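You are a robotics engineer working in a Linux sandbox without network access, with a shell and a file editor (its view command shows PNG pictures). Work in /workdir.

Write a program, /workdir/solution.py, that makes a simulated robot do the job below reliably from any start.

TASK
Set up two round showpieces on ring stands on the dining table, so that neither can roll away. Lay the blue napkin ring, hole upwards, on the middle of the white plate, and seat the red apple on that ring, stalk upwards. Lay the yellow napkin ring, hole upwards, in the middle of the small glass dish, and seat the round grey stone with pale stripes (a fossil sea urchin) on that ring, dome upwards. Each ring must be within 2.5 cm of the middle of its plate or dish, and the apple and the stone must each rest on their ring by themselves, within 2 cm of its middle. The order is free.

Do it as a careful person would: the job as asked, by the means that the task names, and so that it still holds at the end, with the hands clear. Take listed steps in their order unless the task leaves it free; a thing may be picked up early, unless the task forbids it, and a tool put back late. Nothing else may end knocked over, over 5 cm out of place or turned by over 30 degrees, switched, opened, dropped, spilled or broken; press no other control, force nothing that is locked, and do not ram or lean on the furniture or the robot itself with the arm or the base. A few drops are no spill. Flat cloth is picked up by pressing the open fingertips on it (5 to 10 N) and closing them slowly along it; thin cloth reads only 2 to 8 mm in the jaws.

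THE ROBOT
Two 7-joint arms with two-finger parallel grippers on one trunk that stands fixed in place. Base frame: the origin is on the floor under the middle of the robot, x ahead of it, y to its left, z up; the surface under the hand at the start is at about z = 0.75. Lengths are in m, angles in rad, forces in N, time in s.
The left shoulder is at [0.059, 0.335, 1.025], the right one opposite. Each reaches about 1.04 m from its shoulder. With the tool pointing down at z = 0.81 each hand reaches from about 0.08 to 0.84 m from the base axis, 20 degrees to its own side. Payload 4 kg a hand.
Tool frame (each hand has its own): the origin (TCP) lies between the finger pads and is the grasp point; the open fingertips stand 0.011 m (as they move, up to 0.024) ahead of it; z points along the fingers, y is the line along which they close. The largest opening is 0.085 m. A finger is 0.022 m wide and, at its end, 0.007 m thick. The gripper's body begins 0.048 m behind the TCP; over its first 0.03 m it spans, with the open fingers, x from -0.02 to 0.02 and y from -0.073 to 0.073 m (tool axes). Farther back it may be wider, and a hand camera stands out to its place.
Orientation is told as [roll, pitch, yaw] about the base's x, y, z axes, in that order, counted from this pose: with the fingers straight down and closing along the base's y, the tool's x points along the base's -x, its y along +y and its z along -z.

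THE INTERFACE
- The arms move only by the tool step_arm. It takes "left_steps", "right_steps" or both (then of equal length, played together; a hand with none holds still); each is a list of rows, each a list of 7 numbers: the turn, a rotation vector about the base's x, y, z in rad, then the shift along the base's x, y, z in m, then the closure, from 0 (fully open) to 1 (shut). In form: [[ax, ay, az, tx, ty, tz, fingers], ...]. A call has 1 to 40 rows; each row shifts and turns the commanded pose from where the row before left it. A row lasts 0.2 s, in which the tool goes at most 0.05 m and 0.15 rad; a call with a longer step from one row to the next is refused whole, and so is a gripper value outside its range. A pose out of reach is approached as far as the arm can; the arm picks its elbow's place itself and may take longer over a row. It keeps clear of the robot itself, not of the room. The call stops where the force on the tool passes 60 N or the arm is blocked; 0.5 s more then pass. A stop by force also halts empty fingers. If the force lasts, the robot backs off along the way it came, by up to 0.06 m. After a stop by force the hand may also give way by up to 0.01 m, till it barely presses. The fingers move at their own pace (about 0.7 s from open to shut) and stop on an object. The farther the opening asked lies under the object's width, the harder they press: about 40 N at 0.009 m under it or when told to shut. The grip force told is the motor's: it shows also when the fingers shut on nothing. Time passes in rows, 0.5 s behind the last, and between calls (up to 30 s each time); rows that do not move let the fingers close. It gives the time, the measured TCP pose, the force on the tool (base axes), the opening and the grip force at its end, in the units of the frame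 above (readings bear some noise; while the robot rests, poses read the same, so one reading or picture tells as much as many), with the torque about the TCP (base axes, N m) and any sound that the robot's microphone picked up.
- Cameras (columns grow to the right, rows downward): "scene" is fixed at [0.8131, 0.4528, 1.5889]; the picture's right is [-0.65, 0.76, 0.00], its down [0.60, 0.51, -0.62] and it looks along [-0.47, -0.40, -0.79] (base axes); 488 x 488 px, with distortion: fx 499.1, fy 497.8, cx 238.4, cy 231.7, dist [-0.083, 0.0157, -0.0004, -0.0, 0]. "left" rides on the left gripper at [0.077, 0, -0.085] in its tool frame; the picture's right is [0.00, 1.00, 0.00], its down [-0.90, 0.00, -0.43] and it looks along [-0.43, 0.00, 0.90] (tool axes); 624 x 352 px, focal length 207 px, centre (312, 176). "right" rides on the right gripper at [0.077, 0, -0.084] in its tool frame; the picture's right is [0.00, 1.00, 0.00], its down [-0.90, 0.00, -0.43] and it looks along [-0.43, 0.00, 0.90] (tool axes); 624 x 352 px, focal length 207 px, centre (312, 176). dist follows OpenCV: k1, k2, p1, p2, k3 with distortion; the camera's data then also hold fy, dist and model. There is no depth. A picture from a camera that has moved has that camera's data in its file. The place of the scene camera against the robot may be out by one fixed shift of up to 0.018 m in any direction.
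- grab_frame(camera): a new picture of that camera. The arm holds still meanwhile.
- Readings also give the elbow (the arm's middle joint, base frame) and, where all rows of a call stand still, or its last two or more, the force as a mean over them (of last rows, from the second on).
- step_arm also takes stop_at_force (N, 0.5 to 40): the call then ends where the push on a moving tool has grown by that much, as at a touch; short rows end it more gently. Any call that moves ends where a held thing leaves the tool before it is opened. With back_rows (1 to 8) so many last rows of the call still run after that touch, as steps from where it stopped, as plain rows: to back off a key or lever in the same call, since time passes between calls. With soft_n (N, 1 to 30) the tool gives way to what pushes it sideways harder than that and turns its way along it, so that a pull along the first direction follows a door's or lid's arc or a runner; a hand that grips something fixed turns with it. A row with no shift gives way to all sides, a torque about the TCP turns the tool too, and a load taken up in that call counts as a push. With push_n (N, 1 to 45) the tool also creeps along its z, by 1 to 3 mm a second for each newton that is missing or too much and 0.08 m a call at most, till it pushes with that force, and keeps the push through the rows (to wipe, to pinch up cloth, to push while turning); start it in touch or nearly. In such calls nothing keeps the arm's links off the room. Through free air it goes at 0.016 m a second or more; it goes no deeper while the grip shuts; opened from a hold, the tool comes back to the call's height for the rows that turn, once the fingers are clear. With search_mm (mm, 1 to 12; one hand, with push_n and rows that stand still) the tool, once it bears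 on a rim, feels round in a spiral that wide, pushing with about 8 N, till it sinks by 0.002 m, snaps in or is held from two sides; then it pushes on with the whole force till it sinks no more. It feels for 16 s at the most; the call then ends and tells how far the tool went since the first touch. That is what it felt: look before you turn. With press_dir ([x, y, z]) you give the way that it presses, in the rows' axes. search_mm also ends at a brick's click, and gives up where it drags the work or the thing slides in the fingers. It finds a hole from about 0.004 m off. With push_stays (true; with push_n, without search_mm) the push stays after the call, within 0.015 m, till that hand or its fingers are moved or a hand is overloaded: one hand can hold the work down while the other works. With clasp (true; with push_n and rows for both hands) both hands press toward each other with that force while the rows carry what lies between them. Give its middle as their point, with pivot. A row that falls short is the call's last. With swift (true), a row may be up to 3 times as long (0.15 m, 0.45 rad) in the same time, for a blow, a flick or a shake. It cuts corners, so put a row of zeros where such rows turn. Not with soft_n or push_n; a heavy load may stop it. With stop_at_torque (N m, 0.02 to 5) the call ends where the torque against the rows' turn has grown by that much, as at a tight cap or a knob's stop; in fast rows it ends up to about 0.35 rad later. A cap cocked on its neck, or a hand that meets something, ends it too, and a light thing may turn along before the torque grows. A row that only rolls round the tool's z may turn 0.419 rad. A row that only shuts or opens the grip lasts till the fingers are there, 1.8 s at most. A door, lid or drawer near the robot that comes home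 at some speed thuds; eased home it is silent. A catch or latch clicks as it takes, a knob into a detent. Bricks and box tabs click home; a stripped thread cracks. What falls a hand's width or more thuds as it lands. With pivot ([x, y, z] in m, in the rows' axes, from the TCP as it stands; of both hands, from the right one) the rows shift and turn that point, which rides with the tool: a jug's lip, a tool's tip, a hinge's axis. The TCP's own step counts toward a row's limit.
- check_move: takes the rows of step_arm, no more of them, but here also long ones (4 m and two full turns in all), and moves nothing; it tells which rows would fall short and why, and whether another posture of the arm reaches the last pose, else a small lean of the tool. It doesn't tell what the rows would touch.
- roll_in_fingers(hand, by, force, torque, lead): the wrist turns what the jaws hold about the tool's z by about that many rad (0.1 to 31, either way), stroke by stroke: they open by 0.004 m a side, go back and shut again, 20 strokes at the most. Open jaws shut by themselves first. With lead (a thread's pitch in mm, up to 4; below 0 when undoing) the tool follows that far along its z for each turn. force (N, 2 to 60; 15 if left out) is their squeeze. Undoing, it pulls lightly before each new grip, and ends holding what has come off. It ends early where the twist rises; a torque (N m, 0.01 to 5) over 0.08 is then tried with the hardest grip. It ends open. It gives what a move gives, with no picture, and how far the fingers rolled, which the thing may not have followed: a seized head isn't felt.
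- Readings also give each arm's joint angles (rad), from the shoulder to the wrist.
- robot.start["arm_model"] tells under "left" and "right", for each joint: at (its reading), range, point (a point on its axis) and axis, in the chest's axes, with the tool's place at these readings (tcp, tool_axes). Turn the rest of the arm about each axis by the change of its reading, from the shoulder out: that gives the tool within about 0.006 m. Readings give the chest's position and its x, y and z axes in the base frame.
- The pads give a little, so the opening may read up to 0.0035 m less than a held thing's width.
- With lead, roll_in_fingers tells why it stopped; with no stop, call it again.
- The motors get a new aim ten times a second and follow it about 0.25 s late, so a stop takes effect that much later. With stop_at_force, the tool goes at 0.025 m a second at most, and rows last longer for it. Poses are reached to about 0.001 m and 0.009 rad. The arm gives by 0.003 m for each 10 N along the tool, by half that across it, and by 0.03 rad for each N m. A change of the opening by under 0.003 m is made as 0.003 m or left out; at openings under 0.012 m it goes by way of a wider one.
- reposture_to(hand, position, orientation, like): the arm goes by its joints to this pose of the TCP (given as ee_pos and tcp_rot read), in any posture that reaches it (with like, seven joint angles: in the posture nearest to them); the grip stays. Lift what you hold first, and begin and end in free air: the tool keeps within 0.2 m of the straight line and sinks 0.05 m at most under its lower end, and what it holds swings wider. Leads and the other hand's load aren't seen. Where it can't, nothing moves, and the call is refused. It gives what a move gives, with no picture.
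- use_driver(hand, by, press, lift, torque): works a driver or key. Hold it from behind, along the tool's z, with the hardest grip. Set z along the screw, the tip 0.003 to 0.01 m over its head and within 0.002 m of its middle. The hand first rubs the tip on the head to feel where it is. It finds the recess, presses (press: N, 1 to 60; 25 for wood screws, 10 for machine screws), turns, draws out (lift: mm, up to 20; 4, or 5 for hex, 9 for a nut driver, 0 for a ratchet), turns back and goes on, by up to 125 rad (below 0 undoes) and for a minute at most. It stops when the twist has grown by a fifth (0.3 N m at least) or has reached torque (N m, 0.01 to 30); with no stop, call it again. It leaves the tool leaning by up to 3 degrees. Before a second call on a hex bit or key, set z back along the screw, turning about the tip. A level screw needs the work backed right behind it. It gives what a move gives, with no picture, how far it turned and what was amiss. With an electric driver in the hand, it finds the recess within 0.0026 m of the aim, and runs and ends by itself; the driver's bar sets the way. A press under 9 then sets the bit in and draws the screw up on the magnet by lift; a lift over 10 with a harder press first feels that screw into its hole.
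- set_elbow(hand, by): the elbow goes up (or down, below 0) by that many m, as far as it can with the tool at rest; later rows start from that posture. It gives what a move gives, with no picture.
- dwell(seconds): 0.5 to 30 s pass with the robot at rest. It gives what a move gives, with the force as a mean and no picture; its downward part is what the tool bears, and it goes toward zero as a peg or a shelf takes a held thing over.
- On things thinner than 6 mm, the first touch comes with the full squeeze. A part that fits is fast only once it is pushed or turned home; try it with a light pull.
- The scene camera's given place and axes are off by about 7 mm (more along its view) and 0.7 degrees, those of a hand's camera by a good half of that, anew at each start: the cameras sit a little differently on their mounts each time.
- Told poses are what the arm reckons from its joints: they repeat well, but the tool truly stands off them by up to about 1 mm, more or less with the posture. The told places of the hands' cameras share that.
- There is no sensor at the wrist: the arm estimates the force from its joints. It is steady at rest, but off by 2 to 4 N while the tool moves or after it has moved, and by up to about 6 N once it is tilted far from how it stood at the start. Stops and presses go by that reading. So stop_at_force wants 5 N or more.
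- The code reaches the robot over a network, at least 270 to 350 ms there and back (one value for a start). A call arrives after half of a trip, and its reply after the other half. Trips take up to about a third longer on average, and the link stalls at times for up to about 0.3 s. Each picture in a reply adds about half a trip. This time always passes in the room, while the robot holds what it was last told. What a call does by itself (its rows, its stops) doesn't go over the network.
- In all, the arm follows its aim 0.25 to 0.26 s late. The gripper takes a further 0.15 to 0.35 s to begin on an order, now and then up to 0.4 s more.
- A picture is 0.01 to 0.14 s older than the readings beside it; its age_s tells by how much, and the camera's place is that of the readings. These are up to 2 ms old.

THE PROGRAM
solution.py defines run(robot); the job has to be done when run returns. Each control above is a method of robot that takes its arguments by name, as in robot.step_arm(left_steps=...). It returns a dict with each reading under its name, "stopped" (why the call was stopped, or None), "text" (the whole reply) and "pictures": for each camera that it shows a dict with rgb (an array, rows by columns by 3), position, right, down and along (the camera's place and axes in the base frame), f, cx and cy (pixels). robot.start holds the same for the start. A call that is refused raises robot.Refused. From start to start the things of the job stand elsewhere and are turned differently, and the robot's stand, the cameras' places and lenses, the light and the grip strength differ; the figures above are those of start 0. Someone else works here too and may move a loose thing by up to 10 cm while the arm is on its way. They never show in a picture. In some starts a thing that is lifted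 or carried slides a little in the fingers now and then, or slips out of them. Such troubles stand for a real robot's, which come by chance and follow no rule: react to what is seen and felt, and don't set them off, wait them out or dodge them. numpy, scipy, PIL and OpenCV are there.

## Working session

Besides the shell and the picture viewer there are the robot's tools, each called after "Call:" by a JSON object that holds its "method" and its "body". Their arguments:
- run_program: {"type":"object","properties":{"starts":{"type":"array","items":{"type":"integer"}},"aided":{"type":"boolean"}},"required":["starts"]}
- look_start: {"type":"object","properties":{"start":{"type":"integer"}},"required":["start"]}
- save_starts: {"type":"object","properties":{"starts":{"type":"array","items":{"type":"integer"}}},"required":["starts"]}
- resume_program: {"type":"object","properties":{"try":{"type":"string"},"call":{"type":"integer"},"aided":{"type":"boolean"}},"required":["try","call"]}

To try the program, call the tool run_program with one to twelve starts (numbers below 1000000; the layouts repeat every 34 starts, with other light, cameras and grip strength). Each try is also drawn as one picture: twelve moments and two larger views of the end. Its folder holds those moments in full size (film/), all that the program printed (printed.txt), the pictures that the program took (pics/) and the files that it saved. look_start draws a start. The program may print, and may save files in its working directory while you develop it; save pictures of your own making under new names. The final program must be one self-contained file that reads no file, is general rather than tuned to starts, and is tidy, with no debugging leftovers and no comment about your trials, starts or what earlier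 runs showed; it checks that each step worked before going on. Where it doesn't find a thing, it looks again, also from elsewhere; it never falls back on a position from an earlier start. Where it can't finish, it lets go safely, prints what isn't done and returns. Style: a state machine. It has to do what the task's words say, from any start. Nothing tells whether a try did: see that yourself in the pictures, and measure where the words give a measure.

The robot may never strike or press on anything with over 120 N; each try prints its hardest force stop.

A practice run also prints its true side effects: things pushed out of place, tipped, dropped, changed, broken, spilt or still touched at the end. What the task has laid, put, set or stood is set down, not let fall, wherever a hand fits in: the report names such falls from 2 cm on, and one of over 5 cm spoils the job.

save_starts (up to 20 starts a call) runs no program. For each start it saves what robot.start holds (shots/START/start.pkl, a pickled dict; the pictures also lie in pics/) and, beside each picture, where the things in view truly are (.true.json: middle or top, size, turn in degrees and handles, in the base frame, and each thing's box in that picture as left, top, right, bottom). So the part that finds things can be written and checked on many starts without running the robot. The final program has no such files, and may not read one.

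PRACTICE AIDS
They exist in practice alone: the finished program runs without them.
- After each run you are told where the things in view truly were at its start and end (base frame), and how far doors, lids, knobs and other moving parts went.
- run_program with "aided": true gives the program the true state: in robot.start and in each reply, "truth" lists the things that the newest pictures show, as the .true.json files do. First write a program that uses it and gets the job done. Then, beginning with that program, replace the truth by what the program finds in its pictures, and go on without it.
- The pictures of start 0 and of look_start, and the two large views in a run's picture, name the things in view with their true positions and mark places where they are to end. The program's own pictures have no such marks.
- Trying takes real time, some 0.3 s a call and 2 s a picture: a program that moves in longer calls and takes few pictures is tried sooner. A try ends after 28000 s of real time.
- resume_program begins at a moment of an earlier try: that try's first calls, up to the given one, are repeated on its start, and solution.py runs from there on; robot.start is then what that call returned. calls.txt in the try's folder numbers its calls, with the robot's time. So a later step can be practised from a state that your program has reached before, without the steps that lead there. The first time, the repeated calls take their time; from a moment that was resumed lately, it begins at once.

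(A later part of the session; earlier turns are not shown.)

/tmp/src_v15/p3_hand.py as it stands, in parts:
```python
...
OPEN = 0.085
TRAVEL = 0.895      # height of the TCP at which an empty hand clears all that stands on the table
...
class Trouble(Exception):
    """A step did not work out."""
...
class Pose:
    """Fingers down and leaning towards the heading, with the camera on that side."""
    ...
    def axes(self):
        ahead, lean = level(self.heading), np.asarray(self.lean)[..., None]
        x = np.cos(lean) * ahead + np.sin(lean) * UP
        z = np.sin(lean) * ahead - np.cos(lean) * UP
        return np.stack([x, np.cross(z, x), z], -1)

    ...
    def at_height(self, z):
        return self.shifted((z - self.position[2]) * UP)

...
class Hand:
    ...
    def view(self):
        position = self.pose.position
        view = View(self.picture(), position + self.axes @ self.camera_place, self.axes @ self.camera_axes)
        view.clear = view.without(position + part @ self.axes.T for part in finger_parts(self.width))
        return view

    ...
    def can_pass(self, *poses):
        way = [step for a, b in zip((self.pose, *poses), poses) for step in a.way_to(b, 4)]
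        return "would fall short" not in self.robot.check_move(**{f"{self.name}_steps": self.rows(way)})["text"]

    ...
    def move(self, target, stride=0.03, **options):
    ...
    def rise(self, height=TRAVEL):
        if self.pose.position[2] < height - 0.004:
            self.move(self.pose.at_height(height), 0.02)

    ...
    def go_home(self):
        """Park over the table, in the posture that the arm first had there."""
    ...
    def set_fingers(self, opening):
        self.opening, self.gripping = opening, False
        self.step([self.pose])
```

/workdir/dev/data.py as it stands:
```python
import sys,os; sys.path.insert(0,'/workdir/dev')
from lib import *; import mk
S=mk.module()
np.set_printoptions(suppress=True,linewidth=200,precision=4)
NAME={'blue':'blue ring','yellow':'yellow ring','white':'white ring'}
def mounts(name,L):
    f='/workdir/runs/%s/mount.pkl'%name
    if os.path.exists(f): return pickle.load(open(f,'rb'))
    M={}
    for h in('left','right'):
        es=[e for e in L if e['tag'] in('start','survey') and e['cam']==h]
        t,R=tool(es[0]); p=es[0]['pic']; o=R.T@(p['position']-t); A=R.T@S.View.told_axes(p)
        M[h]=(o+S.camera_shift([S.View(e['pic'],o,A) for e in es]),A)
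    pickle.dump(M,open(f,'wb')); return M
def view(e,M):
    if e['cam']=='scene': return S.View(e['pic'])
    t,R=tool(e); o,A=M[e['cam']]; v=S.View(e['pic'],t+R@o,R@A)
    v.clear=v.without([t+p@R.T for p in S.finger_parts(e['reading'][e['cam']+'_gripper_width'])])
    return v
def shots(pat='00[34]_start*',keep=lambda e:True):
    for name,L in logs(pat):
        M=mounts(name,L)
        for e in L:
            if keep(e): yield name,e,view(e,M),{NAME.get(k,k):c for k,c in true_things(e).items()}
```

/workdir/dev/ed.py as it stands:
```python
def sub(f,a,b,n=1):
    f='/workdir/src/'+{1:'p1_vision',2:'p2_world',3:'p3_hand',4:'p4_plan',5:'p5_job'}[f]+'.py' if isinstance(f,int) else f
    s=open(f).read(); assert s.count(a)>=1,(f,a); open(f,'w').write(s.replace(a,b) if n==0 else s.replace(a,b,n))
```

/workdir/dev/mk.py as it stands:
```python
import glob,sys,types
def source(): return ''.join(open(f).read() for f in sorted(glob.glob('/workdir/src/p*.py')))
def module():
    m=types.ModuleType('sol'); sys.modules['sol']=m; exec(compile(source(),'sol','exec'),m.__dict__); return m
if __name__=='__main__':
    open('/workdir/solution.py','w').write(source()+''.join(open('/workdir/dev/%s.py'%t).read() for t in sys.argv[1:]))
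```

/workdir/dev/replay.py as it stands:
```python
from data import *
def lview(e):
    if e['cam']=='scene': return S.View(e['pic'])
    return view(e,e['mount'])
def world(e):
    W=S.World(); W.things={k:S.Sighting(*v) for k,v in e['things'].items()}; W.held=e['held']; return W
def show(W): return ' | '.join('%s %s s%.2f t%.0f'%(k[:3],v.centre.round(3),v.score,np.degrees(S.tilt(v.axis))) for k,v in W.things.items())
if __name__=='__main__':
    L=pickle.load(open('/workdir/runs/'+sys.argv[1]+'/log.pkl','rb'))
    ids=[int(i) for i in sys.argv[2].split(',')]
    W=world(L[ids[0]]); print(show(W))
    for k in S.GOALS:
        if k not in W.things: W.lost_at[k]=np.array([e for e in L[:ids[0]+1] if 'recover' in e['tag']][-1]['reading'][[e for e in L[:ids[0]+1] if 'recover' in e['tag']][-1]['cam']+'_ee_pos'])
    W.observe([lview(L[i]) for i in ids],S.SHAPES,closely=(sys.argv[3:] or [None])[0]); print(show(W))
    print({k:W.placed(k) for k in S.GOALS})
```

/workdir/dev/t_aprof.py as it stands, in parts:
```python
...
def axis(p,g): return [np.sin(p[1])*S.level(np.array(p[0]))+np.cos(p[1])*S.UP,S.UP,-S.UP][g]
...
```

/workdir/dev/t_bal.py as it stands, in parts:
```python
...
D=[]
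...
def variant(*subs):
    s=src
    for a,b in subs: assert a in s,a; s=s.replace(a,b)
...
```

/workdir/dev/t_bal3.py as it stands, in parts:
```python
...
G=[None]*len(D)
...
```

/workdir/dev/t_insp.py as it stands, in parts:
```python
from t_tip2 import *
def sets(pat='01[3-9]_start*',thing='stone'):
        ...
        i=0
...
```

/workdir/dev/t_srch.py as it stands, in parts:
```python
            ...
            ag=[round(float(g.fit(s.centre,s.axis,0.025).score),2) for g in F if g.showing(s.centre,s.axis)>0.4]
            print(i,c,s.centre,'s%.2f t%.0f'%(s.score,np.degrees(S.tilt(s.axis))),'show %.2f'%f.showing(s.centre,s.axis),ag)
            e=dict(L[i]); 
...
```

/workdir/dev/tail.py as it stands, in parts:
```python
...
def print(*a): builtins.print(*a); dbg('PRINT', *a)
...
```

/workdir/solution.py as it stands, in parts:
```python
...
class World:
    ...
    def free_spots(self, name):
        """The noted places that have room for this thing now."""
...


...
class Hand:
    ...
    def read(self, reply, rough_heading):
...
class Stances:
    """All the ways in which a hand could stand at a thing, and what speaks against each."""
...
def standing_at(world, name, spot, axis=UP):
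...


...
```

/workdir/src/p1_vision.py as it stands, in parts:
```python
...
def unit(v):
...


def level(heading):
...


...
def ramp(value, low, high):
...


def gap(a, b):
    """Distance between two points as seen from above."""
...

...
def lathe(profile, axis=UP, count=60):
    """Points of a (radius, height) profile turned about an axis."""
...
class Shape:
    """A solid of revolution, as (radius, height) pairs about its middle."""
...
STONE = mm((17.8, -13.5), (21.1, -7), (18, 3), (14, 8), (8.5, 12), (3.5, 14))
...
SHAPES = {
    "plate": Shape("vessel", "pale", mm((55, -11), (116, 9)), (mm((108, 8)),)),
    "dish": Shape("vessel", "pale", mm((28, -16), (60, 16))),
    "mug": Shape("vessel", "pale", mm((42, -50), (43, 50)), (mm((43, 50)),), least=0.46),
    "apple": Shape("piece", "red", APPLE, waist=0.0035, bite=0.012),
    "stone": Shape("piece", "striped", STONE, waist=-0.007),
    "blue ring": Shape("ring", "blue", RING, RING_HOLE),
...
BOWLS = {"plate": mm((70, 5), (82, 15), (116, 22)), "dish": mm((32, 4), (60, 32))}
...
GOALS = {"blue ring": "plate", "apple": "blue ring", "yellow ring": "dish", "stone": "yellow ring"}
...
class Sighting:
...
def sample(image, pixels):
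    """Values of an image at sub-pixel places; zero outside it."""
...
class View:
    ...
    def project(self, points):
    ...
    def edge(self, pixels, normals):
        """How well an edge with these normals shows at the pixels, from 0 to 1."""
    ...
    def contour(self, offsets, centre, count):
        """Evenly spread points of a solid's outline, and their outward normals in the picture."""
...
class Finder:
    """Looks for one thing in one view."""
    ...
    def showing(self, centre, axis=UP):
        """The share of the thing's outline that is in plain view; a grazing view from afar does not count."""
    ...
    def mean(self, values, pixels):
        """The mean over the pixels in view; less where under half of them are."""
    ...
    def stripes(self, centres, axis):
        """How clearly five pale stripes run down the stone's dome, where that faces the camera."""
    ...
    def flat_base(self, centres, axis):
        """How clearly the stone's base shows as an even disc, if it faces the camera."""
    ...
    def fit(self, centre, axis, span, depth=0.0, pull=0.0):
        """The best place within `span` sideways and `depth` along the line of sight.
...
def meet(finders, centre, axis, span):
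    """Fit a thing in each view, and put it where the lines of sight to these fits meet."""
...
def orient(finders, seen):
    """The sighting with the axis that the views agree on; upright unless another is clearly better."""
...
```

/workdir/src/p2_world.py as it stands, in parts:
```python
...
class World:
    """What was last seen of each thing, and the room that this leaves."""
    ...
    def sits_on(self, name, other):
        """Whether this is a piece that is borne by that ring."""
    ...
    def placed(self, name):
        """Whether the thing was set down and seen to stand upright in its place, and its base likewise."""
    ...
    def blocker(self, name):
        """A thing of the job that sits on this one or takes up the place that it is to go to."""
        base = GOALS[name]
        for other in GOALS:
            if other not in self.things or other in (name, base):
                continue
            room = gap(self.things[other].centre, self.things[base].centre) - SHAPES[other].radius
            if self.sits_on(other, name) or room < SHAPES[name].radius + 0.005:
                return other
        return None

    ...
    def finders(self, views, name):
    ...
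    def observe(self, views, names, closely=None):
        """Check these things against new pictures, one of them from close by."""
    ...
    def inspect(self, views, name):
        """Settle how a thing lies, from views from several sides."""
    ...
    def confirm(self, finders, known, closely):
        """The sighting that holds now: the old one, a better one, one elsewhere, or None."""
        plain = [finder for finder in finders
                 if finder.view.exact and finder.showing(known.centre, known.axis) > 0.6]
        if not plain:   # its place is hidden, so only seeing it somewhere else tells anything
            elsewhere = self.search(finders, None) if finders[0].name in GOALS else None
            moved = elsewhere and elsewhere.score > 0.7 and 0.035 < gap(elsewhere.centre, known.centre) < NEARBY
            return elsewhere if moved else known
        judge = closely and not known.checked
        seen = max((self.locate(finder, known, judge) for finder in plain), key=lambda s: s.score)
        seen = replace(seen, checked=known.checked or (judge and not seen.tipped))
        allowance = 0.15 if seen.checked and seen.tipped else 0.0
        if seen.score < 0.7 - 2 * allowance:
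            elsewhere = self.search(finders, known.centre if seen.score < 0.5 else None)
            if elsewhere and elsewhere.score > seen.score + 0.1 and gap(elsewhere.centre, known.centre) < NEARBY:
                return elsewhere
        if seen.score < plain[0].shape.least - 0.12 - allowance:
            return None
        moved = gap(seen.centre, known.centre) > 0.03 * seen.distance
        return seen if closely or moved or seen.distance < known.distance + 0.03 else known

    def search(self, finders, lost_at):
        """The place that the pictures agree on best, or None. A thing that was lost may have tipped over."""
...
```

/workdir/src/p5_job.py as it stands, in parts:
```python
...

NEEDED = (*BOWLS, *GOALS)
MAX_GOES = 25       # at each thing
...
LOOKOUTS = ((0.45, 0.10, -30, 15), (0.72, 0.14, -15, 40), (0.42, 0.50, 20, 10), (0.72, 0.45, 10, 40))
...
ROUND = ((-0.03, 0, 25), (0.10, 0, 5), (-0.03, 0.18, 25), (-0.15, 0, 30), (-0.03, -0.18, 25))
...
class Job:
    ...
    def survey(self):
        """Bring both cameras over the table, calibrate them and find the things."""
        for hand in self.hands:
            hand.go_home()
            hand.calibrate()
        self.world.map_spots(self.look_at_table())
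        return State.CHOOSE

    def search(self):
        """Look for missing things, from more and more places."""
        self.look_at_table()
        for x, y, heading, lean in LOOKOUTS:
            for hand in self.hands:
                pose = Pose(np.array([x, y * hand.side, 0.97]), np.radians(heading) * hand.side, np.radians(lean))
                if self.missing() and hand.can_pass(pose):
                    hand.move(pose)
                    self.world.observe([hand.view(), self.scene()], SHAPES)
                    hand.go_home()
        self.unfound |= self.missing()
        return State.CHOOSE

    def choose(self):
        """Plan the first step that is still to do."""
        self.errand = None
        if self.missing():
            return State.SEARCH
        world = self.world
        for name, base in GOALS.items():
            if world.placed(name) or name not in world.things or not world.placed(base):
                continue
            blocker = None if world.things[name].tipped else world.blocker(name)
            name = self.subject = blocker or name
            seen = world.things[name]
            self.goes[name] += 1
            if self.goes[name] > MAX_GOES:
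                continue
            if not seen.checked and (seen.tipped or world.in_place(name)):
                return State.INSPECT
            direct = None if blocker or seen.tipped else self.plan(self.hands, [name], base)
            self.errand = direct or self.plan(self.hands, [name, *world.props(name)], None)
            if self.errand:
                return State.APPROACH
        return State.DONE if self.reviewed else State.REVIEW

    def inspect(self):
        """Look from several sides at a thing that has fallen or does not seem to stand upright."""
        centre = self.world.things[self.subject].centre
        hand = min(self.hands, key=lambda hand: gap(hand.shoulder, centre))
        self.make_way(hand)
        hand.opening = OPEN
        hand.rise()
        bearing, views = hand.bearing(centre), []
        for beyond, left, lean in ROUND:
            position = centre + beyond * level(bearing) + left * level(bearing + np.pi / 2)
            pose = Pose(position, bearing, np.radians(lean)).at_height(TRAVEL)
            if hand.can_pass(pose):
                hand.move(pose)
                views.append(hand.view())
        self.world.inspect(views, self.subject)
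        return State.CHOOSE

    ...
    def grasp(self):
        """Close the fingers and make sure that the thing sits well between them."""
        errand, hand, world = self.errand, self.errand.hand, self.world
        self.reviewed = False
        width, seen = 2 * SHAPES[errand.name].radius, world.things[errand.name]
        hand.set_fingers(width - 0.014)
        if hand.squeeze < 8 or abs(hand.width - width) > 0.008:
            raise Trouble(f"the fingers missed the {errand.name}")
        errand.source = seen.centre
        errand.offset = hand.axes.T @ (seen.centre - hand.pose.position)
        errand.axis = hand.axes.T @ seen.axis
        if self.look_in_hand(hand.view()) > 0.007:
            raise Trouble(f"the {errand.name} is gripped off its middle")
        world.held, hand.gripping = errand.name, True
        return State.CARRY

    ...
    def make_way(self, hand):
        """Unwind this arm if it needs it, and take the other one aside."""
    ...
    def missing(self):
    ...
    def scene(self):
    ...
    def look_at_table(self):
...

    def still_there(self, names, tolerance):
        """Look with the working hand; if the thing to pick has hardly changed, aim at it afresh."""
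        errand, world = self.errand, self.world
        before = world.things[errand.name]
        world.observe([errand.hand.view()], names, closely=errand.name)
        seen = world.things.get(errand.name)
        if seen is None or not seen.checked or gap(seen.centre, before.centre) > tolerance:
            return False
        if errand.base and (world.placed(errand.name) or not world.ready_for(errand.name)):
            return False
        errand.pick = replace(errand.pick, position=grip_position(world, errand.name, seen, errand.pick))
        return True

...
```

View /workdir/dev/m1.png

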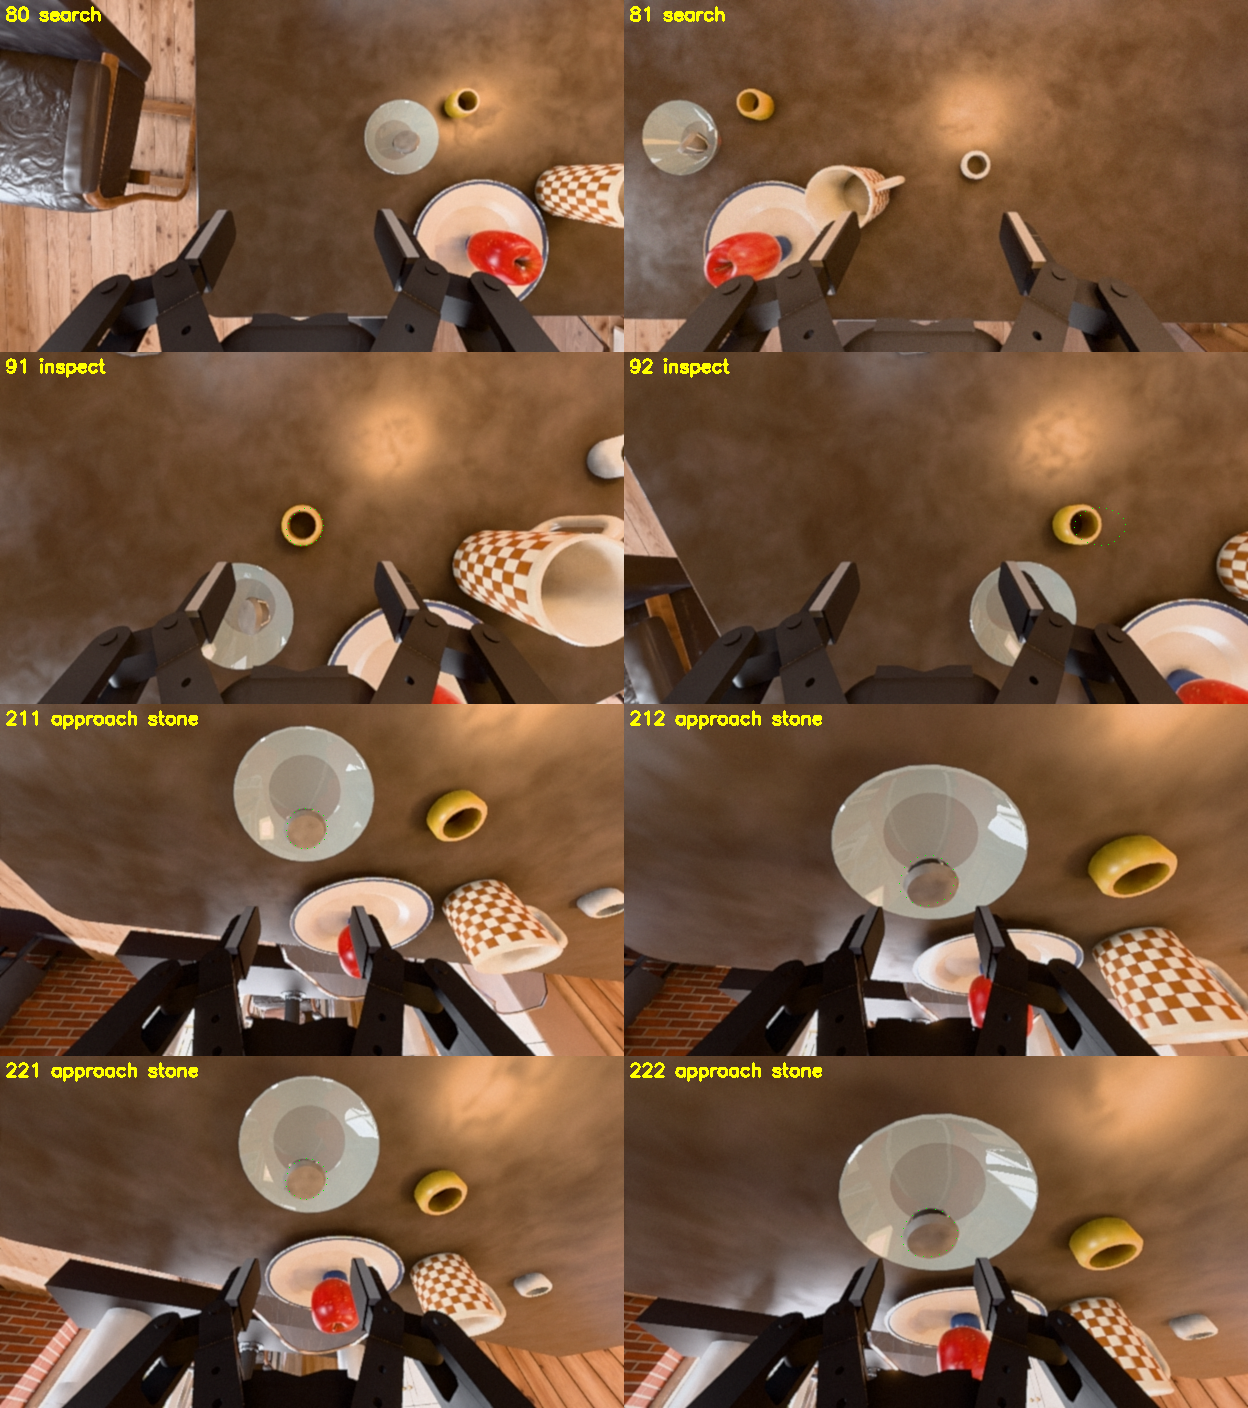

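```bash
cd /workdir; cat dev/t_bal3.py | head -40; python3 - <<'E'
import sys; sys.path.insert(0,'dev')
from replay import *
L=pickle.load(open('runs/018_start44/log.pkl','rb'))
for i in (211,212,221,222,91,92,93,94):
    e=L[i]; v=lview(e); W=world(e); k=W.things['stone']
    if i<100: k=S.Sighting(np.array([0.696,0.018,0.783]),S.unit(np.array([-0.66,0.28,-0.7])))
    f=W.finders([v],'stone')[0]; s=f.fit(k.centre,k.axis,0.004,0.004); c=s.centre[None]
    disc=v.project(c[:,None]+S.lathe(S.STONE_BASE,k.axis,24)); sp=np.linalg.norm(S.sample(v.tones,disc).std(-2),axis=-1)
    p,n=v.contour(S.lathe(f.shape.body,k.axis),s.centre,56); px=v.project(c[:,None]+p)
    size=v.lens[0,0]*f.shape.radius/np.linalg.norm(s.centre-v.position)
    print(i,'show %.2f'%f.showing(k.centre,k.axis),'score %.2f'%s.score,'edge',f.mean(v.edge(px,n),px).round(2),'stripes',f.stripes(c,k.axis).round(2),'base',np.round(f.flat_base(c,k.axis),2),'spread',sp.round(1),'facing %.2f'%(k.axis@S.unit(s.centre-v.position)),'vivid',f.mean(S.sample(v.vivid,px-n*max(1.5,.12*size)),px).round(2))
E
```

```text
from t_bal import *
NEW=[('014_start13',range(60,64),[-0.03,0.69,0.72]),('014_start13',range(87,91),[-0.34,0.59,0.73]),('014_start13',range(98,102),[-0.09,0.73,0.67]),('014_start13',range(105,109),[-0.09,0.73,0.67]),
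('014_start13',range(122,126),[-0.59,-0.32,-0.74]),('014_start13',range(131,135),[0,-0.1,-0.99]),('014_start13',range(145,149),[0,-0.1,-0.99]),('014_start14',range(74,79),[-0.14,-0.95,0.29]),('014_start16',range(72,76),[0.17,0.66,-0.73])]
G=[None]*len(D)
for name,ids,a in NEW:
    L=pickle.load(open('/workdir/runs/%s/log.pkl'%name,'rb')); e=L[ids[0]]; t=[t for t in e['truth'] if 'fossil' in t['name']][0]
    W=world(e); vs=[lview(L[i]) for i in ids]
    for v,f in zip(vs,W.finders(vs,'stone')): v.clear=f.clear
    D.append((vs,np.array(t['centre']),S.unit(np.array(a)))); G.append(e['things']['stone'][0])
def trial(M,sel=None):
    out=[]; t0=time.time()
    for k,((views,c,a),g) in enumerate(zip(D,G)):
        if sel and k not in sel: continue
        F=[M.Finder(v,'stone',v.clear) for v in views]
        if g is None or np.linalg.norm(g-c)>0.03: g=c+np.random.default_rng(k).normal(0,0.008,3)
        s=M.orient(F,M.orient(F,M.Sighting(g,S.UP))); out.append('%d:%.0f/%.2f/%.0f'%(k,np.degrees(np.arccos(np.clip(s.axis@a,-1,1))),s.score,1000*np.linalg.norm(s.centre-c)))
    return ' '.join(out)+' %.0fs'%(time.time()-t0)
if __name__=='__main__':
    print([None if g is None else (1000*(g-d[1])).round() for g,d in zip(G,D)])
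    print(' '.join('%.2f'%S.meet([S.Finder(v,'stone',v.clear) for v in vs],c,a,0.005).score for vs,c,a in D))
    for subs in ([],[('axes, 0.012)','axes, 0.018)'),('span, span, 9','span, span, 13')]):
        print(trial(variant(*subs)),[b for a,b in subs],flush=True)
211 show 1.00 score 0.51 edge [0.42] stripes [0.03] base [0.59] spread [2.7] facing 0.86 vivid [0.03]
212 show 1.00 score 0.22 edge [0.31] stripes [-0.04] base [0.19] spread [7.4] facing 0.72 vivid [0.05]
221 show 1.00 score 0.50 edge [0.43] stripes [0.17] base [0.43] spread [2.7] facing 0.79 vivid [0.04]
222 show 1.00 score 0.18 edge [0.16] stripes [0.07] base [0.12] spread [5.2] facing 0.64 vivid [0.02]
91 show 1.00 score 0.49 edge [0.51] stripes [0.49] base [0.] spread [58.3] facing 0.70 vivid [0.22]
92 show 1.00 score 0.48 edge [0.4] stripes [0.58] base [0.] spread [55.2] facing 0.60 vivid [0.16]
93 show 1.00 score 0.33 edge [0.4] stripes [0.32] base [0.] spread [31.2] facing 0.25 vivid [0.25]
94 show 1.00 score 0.39 edge [0.38] stripes [0.61] base [0.] spread [60.7] facing 0.51 vivid [0.34]
```

```bash
cd /workdir; cat dev/t_bal.py | head -30; cat > dev/t_ghost.py <<'E'
from t_bal3 import *
L=pickle.load(open('/workdir/runs/018_start44/log.pkl','rb'))
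GH=[]
for ids in (range(91,95),range(99,103),range(160,164)):
    e=L[ids[0]]; W=world(e); vs=[lview(L[i]) for i in ids]
    for v,f in zip(vs,W.finders(vs,'stone')): v.clear=f.clear
    GH.append((vs,e['things']['stone']))
for ids,c,a in ((range(66,71),[0.630,0.106,0.769],[-0.65,-0.28,-0.71]),(range(149,154),[0.62,0.121,0.769],[0.22,-0.61,-0.76]),(range(206,211),[0.618,0.125,0.768],[-0.09,0.22,-0.97])):
    e=L[ids[0]]; W=world(e); vs=[lview(L[i]) for i in ids]
    for v,f in zip(vs,W.finders(vs,'stone')): v.clear=f.clear
    D.append((vs,np.array(c),S.unit(np.array(a)))); G.append(e['things']['stone'][0])
def ghosts(M):
    out=[]
    for vs,k in GH:
        F=[M.Finder(v,'stone',v.clear) for v in vs]; s=M.orient(F,M.orient(F,M.Sighting(k[0],k[1]))); out.append('%.2f'%s.score)
    return ' '.join(out)
def reals(M): return ' '.join('%.2f'%M.meet([M.Finder(v,'stone',v.clear) for v in vs],c,a,0.005).score for vs,c,a in D)
if __name__=='__main__':
    for subs in ([],[('* sample(self.clear, pixels) * facing','* sample(self.clear, pixels) * facing * (1 - sample(self.view.vivid, pixels))')],
      [('rise = shade - np.maximum(np.roll(shade, 4, -1), np.roll(shade, -4, -1))','l,r=np.roll(shade, 4, -1), np.roll(shade, -4, -1); rise = shade - np.maximum(l,r)-0.3*abs(l-r)')],
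      [('return (rise.reshape(len(centres), -1, 12).sum(1) / (facing.reshape(-1, 12).sum(0) + 2)).max(-1)','return (rise.reshape(len(centres), -1, 12).sum(1) / (facing.reshape(-1, 12).sum(0) + 2)).max(-1)*ramp((sample(self.view.vivid, pixels)*facing).sum(-1)/(facing.sum()+1e-6),0.45,0.1)')]):
        M=variant(*subs); print(ghosts(M),'|',reals(M),flush=True)
E
cd dev; python3 t_ghost.py
```

```text
from t_insp import *
import re
def ax(t,a): t,a=np.radians([t,a]); return np.array([np.sin(t)*np.cos(a),np.sin(t)*np.sin(a),np.cos(t)])
SETS=[('013_start13',(58,59,60,61),[-0.0599,0.6178,0.7841]),('013_start13',(69,70,71,72),[-0.7988,0.4195,0.4313]),('013_start13',(74,75,76,77),[-0.7988,0.4195,0.4313]),
 ('013_start8',(88,89,90,91,92),[-0.1255,0.712,0.6908]),('013_start8',(105,106,107,108),[-0.1097,-0.9507,-0.2902]),
 ('012_start8',(82,83,86,90),ax(100,-177)),('012_start11',(76,77,80),ax(119,-145)),('012_start13',(96,97,98),ax(180,0))]
D=[]
for name,ids,a in SETS:
    L=pickle.load(open('/workdir/runs/%s/log.pkl'%name,'rb')); t=[t for t in L[ids[0]]['truth'] if 'fossil' in t['name']][0]
    D.append(([lview(L[i]) for i in ids],np.array(t['centre']),S.unit(np.array(a))))
src=mk.source()
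def variant(*subs):
    s=src
    for a,b in subs: assert a in s,a; s=s.replace(a,b)
    import types; m=types.ModuleType('v'); sys.modules['v']=m; exec(compile(s,'v','exec'),m.__dict__); return m
AX=np.vstack([S.cone(S.UP,[a],int(1+16*np.sin(np.radians(a)))) for a in np.arange(0,181,22.5)])
def margins(M):
    out=[]
    for views,c,a in D:
        F=[M.Finder(v,'stone',v.clear) for v in views]
        true=M.meet(F,c,a,0.005).score
        wrong=M.best_axis(F,c,[x for x in AX if x@a<0.7],0.012)
        wrong=M.best_axis(F,wrong.centre,[wrong.axis,*M.cone(wrong.axis,[10],8)],0.004)
        out.append('%.2f/%.2f'%(true,wrong.score))
    return ' '.join(out)
if __name__=='__main__':
  for subs in ([],[('rise / 0.15','rise / 0.08')],[('rise / 0.15','rise / 0.08'),('1.1 * facing','0.8 * facing')],[('rise / 0.15','rise / 0.08'),('1.1 * facing','0.9 * facing'),('0.1, 0.7)\n        if not facing','0.2, 0.9)\n        if not facing'),('rough, 12, 3','rough, 9, 2')],
             [('rise / 0.15','rise / 0.05'),('1.1 * facing','0.9 * facing'),('rough, 12, 3','rough, 9, 2')]):
    print(margins(variant(*subs)),[b for a,b in subs],flush=True)
0.40 0.42 0.41 | 0.54 0.49 0.43 0.64 0.76 0.59 0.57 0.70 0.55 0.55 0.54 0.54 0.54 0.45 0.47 0.53 0.72 0.45 0.42 0.47
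0.29 0.30 0.31 | 0.54 0.49 0.43 0.64 0.76 0.59 0.57 0.70 0.56 0.54 0.54 0.54 0.54 0.45 0.47 0.53 0.71 0.43 0.42 0.47
0.33 0.35 0.33 | 0.41 0.35 0.28 0.56 0.75 0.57 0.55 0.70 0.43 0.48 0.42 0.44 0.52 0.45 0.47 0.40 0.71 0.43 0.37 0.47
0.30 0.31 0.34 | 0.54 0.49 0.43 0.64 0.76 0.59 0.57 0.70 0.55 0.55 0.54 0.54 0.54 0.45 0.47 0.53 0.72 0.44 0.42 0.47
```

```bash
cd /workdir; python3 - <<'E'
import sys; sys.path.insert(0,'dev')
from ed import sub
sub(1,'''        rise = np.tanh(rise / 0.08).reshape(len(centres), -1) * sample(self.clear, pixels) * facing
''','''        weight = facing * sample(self.clear, pixels) * (1 - sample(self.view.vivid, pixels))
        rise = weight * np.tanh(rise / 0.08).reshape(len(centres), -1)
''')
E
cat > dev/t_find.py <<'E'
from t_ghost import *
ALL=[(n,list(i)) for n,i,a in SETS+NEW]+[('018_start44',list(r)) for r in (range(66,71),range(149,154),range(206,211))]
S=variant(('seen.score > shape.least and','seen.score > 0.40 and'))
for (n,ids),(vs,c,a) in list(zip(ALL,D))[int(sys.argv[1])::2]:
    L=pickle.load(open('/workdir/runs/%s/log.pkl'%n,'rb')); out=[]
    for i in ids:
        e=L[i]; W=S.World(); W.things={k:S.Sighting(*v) for k,v in e['things'].items() if k!='stone'}
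        v=lview(e); s=W.search(W.finders([v],'stone'),c+[0.02,0.02,0.05])
        out.append('-' if s is None else '%.2f/%.0f'%(s.score,1000*np.linalg.norm(s.centre-c)))
    print(n,ids[0],' '.join(out),flush=True)
E
cd dev; (OMP_NUM_THREADS=1 python3 t_find.py 0 > /tmp/f0 & OMP_NUM_THREADS=1 python3 t_find.py 1 > /tmp/f1; wait); cat /tmp/f0 /tmp/f1
```

```text
013_start13 58 0.51/5 0.57/8 0.58/3 0.61/30
013_start13 74 0.53/3 0.51/6 0.54/15 0.43/32
013_start8 105 0.84/0 0.72/1 0.73/3 0.78/2
012_start11 76 0.47/27 0.58/6 0.65/3
014_start13 60 0.41/18 0.58/8 0.59/2 0.63/2
014_start13 98 0.49/12 0.54/10 0.49/11 0.50/30
014_start13 122 0.59/7 0.55/3 0.59/7 0.58/6
014_start13 145 0.50/4 0.48/3 0.51/3 0.55/2
014_start16 72 0.81/1 0.70/3 0.70/1 0.64/5
018_start44 149 0.51/2 0.51/2 0.41/6 0.43/51 0.46/38
013_start13 69 0.50/8 0.51/6 0.55/15 0.45/47
013_start8 88 0.68/2 0.70/2 0.71/2 0.58/11 0.65/13
012_start8 82 0.60/2 0.60/2 0.65/4 0.59/2
012_start13 96 0.67/2 0.60/3 0.88/3
014_start13 87 0.53/11 0.47/67 0.61/2 0.56/1
014_start13 105 0.47/13 0.54/10 0.49/11 0.48/32
014_start13 131 0.46/7 0.41/54 0.51/3 0.54/2
014_start14 74 0.65/2 0.60/4 0.46/75 0.63/4 0.69/5
018_start44 66 0.51/1 0.49/9 0.41/114 0.55/3 0.63/3
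018_start44 206 0.52/4 0.47/4 0.66/1 0.49/5 0.47/11
```

```bash
cd /workdir; python3 - <<'E'
import sys; sys.path.insert(0,'dev')
from ed import sub
sub(1,'Shape("piece", "striped", STONE, waist=-0.007)','Shape("piece", "striped", STONE, waist=-0.007, least=0.48)')
sub(5,'NEEDED = (*BOWLS, *GOALS)','NEEDED = [name for name in SHAPES if name in BOWLS or name in GOALS]')
sub(2,'''        allowance = 0.15 if seen.checked and seen.tipped else 0.0
        if seen.score < 0.7 - 2 * allowance:
''','''        inspected = seen.checked and seen.tipped    # several views have shown it, which outweighs a poor one
        if seen.score < (0.4 if inspected else 0.7):
''')
sub(2,'''        if seen.score < plain[0].shape.least - 0.12 - allowance:
            return None
''','''        if seen.score < plain[0].shape.least - 0.12:
            return known if inspected else None
''')
sub(2,'''            if self.sits_on(other, name) or room < SHAPES[name].radius + 0.005:
''','''            if room < SHAPES[name].radius + 0.005 or name in self.things and self.sits_on(other, name):
''')
sub(5,'''            if world.placed(name) or name not in world.things or not world.placed(base):
                continue
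            blocker = None if world.things[name].tipped else world.blocker(name)
            name = self.subject = blocker or name
            seen = world.things[name]
            self.goes[name] += 1
            if self.goes[name] > MAX_GOES:
                continue
''','''            if world.placed(name) or not world.placed(base):
                continue
            blocker = None if name in world.things and world.things[name].tipped else world.blocker(name)
            name = self.subject = blocker or name
            seen = world.things.get(name)
            self.goes[name] += 1
            if seen is None or self.goes[name] > MAX_GOES:
                continue
''')
sub(5,'''        width, seen = 2 * SHAPES[errand.name].radius, world.things[errand.name]
        hand.set_fingers(width - 0.014)
        if hand.squeeze < 8 or abs(hand.width - width) > 0.008:
            raise Trouble(f"the fingers missed the {errand.name}")
        errand.source = seen.centre
        errand.offset = hand.axes.T @ (seen.centre - hand.pose.position)
        errand.axis = hand.axes.T @ seen.axis
''','''        shape, seen = SHAPES[errand.name], world.things[errand.name]
        width = 2 * shape.radius
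        thinnest = 2 * shape.half_height if seen.tipped else width  # the pads may turn a tipped thing flat to them
        hand.set_fingers(thinnest - 0.014)
        if hand.squeeze < 8 or not thinnest - 0.008 < hand.width < width + 0.008:
            raise Trouble(f"the fingers missed the {errand.name}")
        errand.source = seen.centre
        errand.offset = hand.axes.T @ (seen.centre - hand.pose.position)
        errand.axis = hand.axes.T @ seen.axis
        if hand.width < width - 0.008:
            errand.axis = unit(errand.axis * [0, 1, 0])
''')
sub(5,'''        self.look_at_table()
        for x, y, heading, lean in LOOKOUTS:
''','''        world = self.world
        self.look_at_table()
        for name in self.missing() & set(world.lost_at):
            for view in self.views_round(world.lost_at[name]):
                world.observe([view], [name])
                if name in world.things:
                    break
        for x, y, heading, lean in LOOKOUTS:
''')
sub(5,'''                    hand.move(pose)
                    self.world.observe([hand.view(), self.scene()], SHAPES)
                    hand.go_home()
''','''                    self.make_way(hand)
                    hand.rise(pose.position[2])
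                    hand.move(pose)
                    world.observe([hand.view(), self.scene()], SHAPES)
''')
sub(5,'''        centre = self.world.things[self.subject].centre
        hand = min(self.hands, key=lambda hand: gap(hand.shoulder, centre))
        self.make_way(hand)
        hand.opening = OPEN
        hand.rise()
        bearing, views = hand.bearing(centre), []
        for beyond, left, lean in ROUND:
            position = centre + beyond * level(bearing) + left * level(bearing + np.pi / 2)
            pose = Pose(position, bearing, np.radians(lean)).at_height(TRAVEL)
            if hand.can_pass(pose):
                hand.move(pose)
                views.append(hand.view())
        self.world.inspect(views, self.subject)
''','''        views = list(self.views_round(self.world.things[self.subject].centre))
        self.world.inspect(views, self.subject)
''')
sub(5,'''    def still_there(self''','''    def views_round(self, centre):
        """Views of a place from close by and from several sides, taken one by one."""
        hand = min(self.hands, key=lambda hand: gap(hand.shoulder, centre))
        self.make_way(hand)
        hand.opening = OPEN
        hand.rise()
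        bearing = hand.bearing(centre)
        for beyond, left, lean in ROUND:
            position = centre + beyond * level(bearing) + left * level(bearing + np.pi / 2)
            pose = Pose(position, bearing, np.radians(lean)).at_height(TRAVEL)
            if hand.can_pass(pose):
                hand.move(pose)
                yield hand.view()

    def still_there(self''')
E
grep -n "did not get through" -B12 runs/018_start41/out.txt | sed -E 's/ +/ /g' | cut -c1-260 | head -40
```

```text
39- 67.9 r n14 [ 0.4467 -0.0533 0.8958] err [0. 0.1 0.8] F [-0.4, -0.4, 2.2] w 0.0631 0.0 
40- #17 obs 0.4s stone:[ 0.668 -0.02 0.764] s0.65 t0 e[-2 0 0]/0 | blue:[ 0.449 -0.063 0.777] s0.67 t90 e[-1 -2 1]/90
41- 70.3 r n3 [ 0.4465 -0.0545 0.8368] err [-0.2 0.1 -0.1] F [-0.7, 0.4, 2.7] w 0.0631 0.1 
42- #18 obs 0.0s blue:[ 0.449 -0.062 0.777] s0.66 t90 e[-1 -1 1]/90
43- 73.8 r n10 [ 0.446 -0.0531 0.7898] err [-0.6 0.2 0.1] F [-0.1, 0.7, 3.0] w 0.0631 0.0 
44-GRASP
45- 75.4 r n1 [ 0.446 -0.0529 0.7902] err [0. 0.2 0.4] F [0.5, 0.7, 3.3] w 0.0425 32.0 
46- #19 in hand [-0.2 0.4 16.1] blue:[ 0.449 -0.062 0.777] s0.00 t90 e[0 1 1]/90
47-CARRY
48- 77.6 r n3 [ 0.4467 -0.0524 0.825 ] err [0.7 0.5 0.1] F [0.4, 1.0, 1.5] w 0.0425 31.5 
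49- 84.2 r n25 [ 0.4186 -0.2075 0.8248] err [ 8.9 44.5 -0.1] F [-1.1, -0.5, 2.2] w 0.0425 31.6 
50- 85.2 r n6 [ 0.4197 -0.2102 0.8251] err [10. 41.8 0.2] F [-0.6, 0.3, 2.8] w 0.0425 31.9 
51:PRINT CARRY: the right hand did not get through
--
80- 135.8 r n14 [ 0.446 -0.0569 0.8946] err [-0.4 -0.9 -0.4] F [0.1, 0.6, 2.5] w 0.0631 0.1 
81- #27 obs 0.4s stone:[ 0.665 -0.02 0.764] s0.64 t0 e[-5 0 0]/0 | blue:[ 0.448 -0.065 0.777] s0.67 t90 e[-2 -1 1]/90
82- 138.2 r n3 [ 0.4449 -0.0562 0.8372] err [-0.2 0.2 0.4] F [0.5, 0.9, 2.0] w 0.0631 0.0 
83- #28 obs 0.0s blue:[ 0.448 -0.066 0.777] s0.68 t90 e[-2 -2 1]/90
84- 141.8 r n10 [ 0.445 -0.0569 0.789 ] err [-0.3 0.2 -0.7] F [0.1, 0.8, 2.0] w 0.0631 0.1 
85-GRASP
86- 143.6 r n1 [ 0.445 -0.057 0.7889] err [ 0. -0.1 -0.1] F [0.0, 0.7, 2.2] w 0.0427 32.5 
87- #29 in hand [-0.7 0.3 14.9] blue:[ 0.448 -0.066 0.777] s0.00 t90 e[ 1 -2 1]/90
88-CARRY
89- 145.7 r n3 [ 0.4455 -0.0573 0.8239] err [ 0.5 -0.3 0.3] F [0.8, 1.1, 1.8] w 0.0427 32.1 
90- 152.8 r n25 [ 0.419 -0.2096 0.8238] err [ 8.3 43.2 0.2] F [0.0, -0.8, 1.9] w 0.0425 31.2 
91- 153.9 r n6 [ 0.42 -0.2117 0.8245] err [ 9.3 41.1 0.9] F [-0.4, 0.1, 1.5] w 0.0425 31.4 
92:PRINT CARRY: the right hand did not get through
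```

```bash
cd /workdir; grep -nE "plan|check|PRINT" runs/018_start41/out.txt | head -14 | sed -E 's/ +/ /g' | cut -c1-200; grep -n "fall\|short" runs/018_start41/calls.txt | head -5 | cut -c1-300; python3 - <<'E'
import pickle
L=pickle.load(open('/workdir/runs/018_start41/log.pkl','rb'))
for e in L[17:36]: print(e['tag'],e['reading']['right_joint angles'])
print(L[0]['reading']['arm_model']['right']['range'])
E
```

```text
7: plan blue ring -> plate right pick [ 5. 10.] place [40. 10.]
20:PRINT FORCED DROP blue ring [ 0.45 -0.07 0.812]
22:PRINT CARRY: nothing is left between the fingers
33: check: right hand would fall short: row 4 (row 4: joint 4 at its end (1 is at the shoulder); short by 0.027 m and 0.017 rad; no
35:PRINT #16 inspected n4 2.1s blue:[ 0.449 -0.062 0.777] s0.71 t90 e[-1 -1 1]/90 [ 0.27 -0.96 0. ]
37: plan blue ring -> [ 0.42 -0.26 0.75] right pick [107. -35.] place [-36. 55.]
51:PRINT CARRY: the right hand did not get through
70:PRINT reposture right [-0.614, 0.365, -0.981, 1.848, 0.632, 0.74, -0.668] [0.08, 0.218, -0.068, 1.868, 0.126, 0.632, -0.229] None
74: check: right hand would fall short: row 4 (row 4: joint 4 at its end (1 is at the shoulder); short by 0.028 m and 0.017 rad; no
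76:PRINT #26 inspected n4 2.1s blue:[ 0.449 -0.064 0.777] s0.70 t90 e[-1 0 1]/90 [ 0.27 -0.96 0. ]
78: plan blue ring -> [ 0.42 -0.26 0.75] right pick [107. -35.] place [-36. 55.]
92:PRINT CARRY: the right hand did not get through
111:PRINT reposture right [-0.651, 0.384, -1.04, 1.855, 0.682, 0.752, -0.716] [0.07, 0.218, -0.077, 1.871, 0.127, 0.628, -0.229] None
115: check: right hand would fall short: row 4 (row 4: joint 4 at its end (1 is at the shoulder); short by 0.033 m and 0.017 rad; no
17 approach blue [0.656, 0.848, -0.513, 1.365, 0.785, 1.56, 0.52]
18 approach blue [0.653, 0.939, -0.506, 1.403, 0.824, 1.47, 0.457]
19 grasp blue [0.67, 1.009, -0.478, 1.426, 0.857, 1.386, 0.401]
20 carry blue [0.449, 1.159, -1.026, 1.398, 1.175, 1.759, 0.236]
21 set_down blue [0.456, 1.206, -0.991, 1.412, 1.199, 1.705, 0.208]
22 release blue [0.469, 1.004, -0.962, 1.356, 1.045, 1.78, 0.349]
23 inspect  [0.456, 0.304, -0.178, 2.206, 0.281, 0.206, -0.267]
24 inspect  [0.457, 0.703, -0.258, 1.37, 0.197, 1.005, -0.131]
25 inspect  [1.183, 0.372, 0.075, 2.07, 0.534, 0.36, -0.974]
26 inspect  [-0.415, 0.475, -0.661, 2.042, 0.274, 0.328, 0.239]
27 approach blue [0.616, 0.862, -0.583, 1.377, 0.826, 1.583, 0.487]
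28 approach blue [0.63, 0.949, -0.552, 1.408, 0.85, 1.492, 0.431]
29 grasp blue [0.63, 1.025, -0.541, 1.435, 0.895, 1.412, 0.368]
30 carry blue [0.435, 1.155, -1.03, 1.415, 1.168, 1.752, 0.229]
31 set_down blue [0.445, 1.203, -0.995, 1.424, 1.196, 1.703, 0.206]
32 release blue [0.45, 1.009, -0.993, 1.368, 1.056, 1.794, 0.337]
33 inspect  [0.436, 0.295, -0.188, 2.217, 0.286, 0.199, -0.265]
34 inspect  [0.449, 0.703, -0.264, 1.368, 0.201, 1.018, -0.134]
35 inspect  [1.192, 0.368, 0.086, 2.082, 0.553, 0.349, -1.005]
[[-3.05433, 3.05433], [-2.19911, 2.19911], [-3.05433, 3.05433], [0.03491, 2.53073], [-3.05433, 3.05433], [-2.04204, 2.04204], [-3.05433, 3.05433]]
```

```bash
cd /workdir; python3 - <<'E'
import sys; sys.path.insert(0,'dev')
from ed import sub
sub(4,'''    """Ways to bring a thing onto its base, or else onto a free spot; picks like failed ones cost more."""
    seen, choices = world.things[name], []
''','''    """Ways to bring a thing onto its base, or else onto a free spot; ways like failed ones cost more."""
    seen, choices = world.things[name], []
    failed = [earlier for earlier in failed if earlier.name == name]
''')
sub(4,'''        spots = {0: goal}   # turned halfway over, the stone stays on its side only in its ring
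    else:
        spots = {2 * gap(spot, seen.centre) + 4 * gap(spot, goal) + 1e-6 * i: spot
                 for i, spot in enumerate(world.free_spots(name))}
''','''        spots, detours = [goal], [0]    # turned halfway over, the stone stays on its side only in its ring
    else:
        spots = world.free_spots(name)
        detours = 2 * gap(spots, seen.centre) + 4 * gap(spots, goal)
        detours += sum(gap(spots, earlier.spot) < 0.07 for earlier in failed if not earlier.base)
''')
sub(4,'''            if earlier.name == name and earlier.hand is hand:''','''            if earlier.hand is hand:''')
sub(4,'''        for detour in sorted(spots)[:16]:
            places = Stances(world, hand, name, standing_at(world, name, spots[detour]))
''','''        for index in np.argsort(detours)[:16]:
            places = Stances(world, hand, name, standing_at(world, name, spots[index]))
''')
sub(4,'places.cost.min(0) + detour\n','places.cost.min(0) + detours[index]\n')
sub(4,'spots[detour], hand','spots[index], hand')
E
python3 dev/mk.py tail hookdrop; python3 -c "import ast;ast.parse(open('solution.py').read())"
```

```text
(no output)
```

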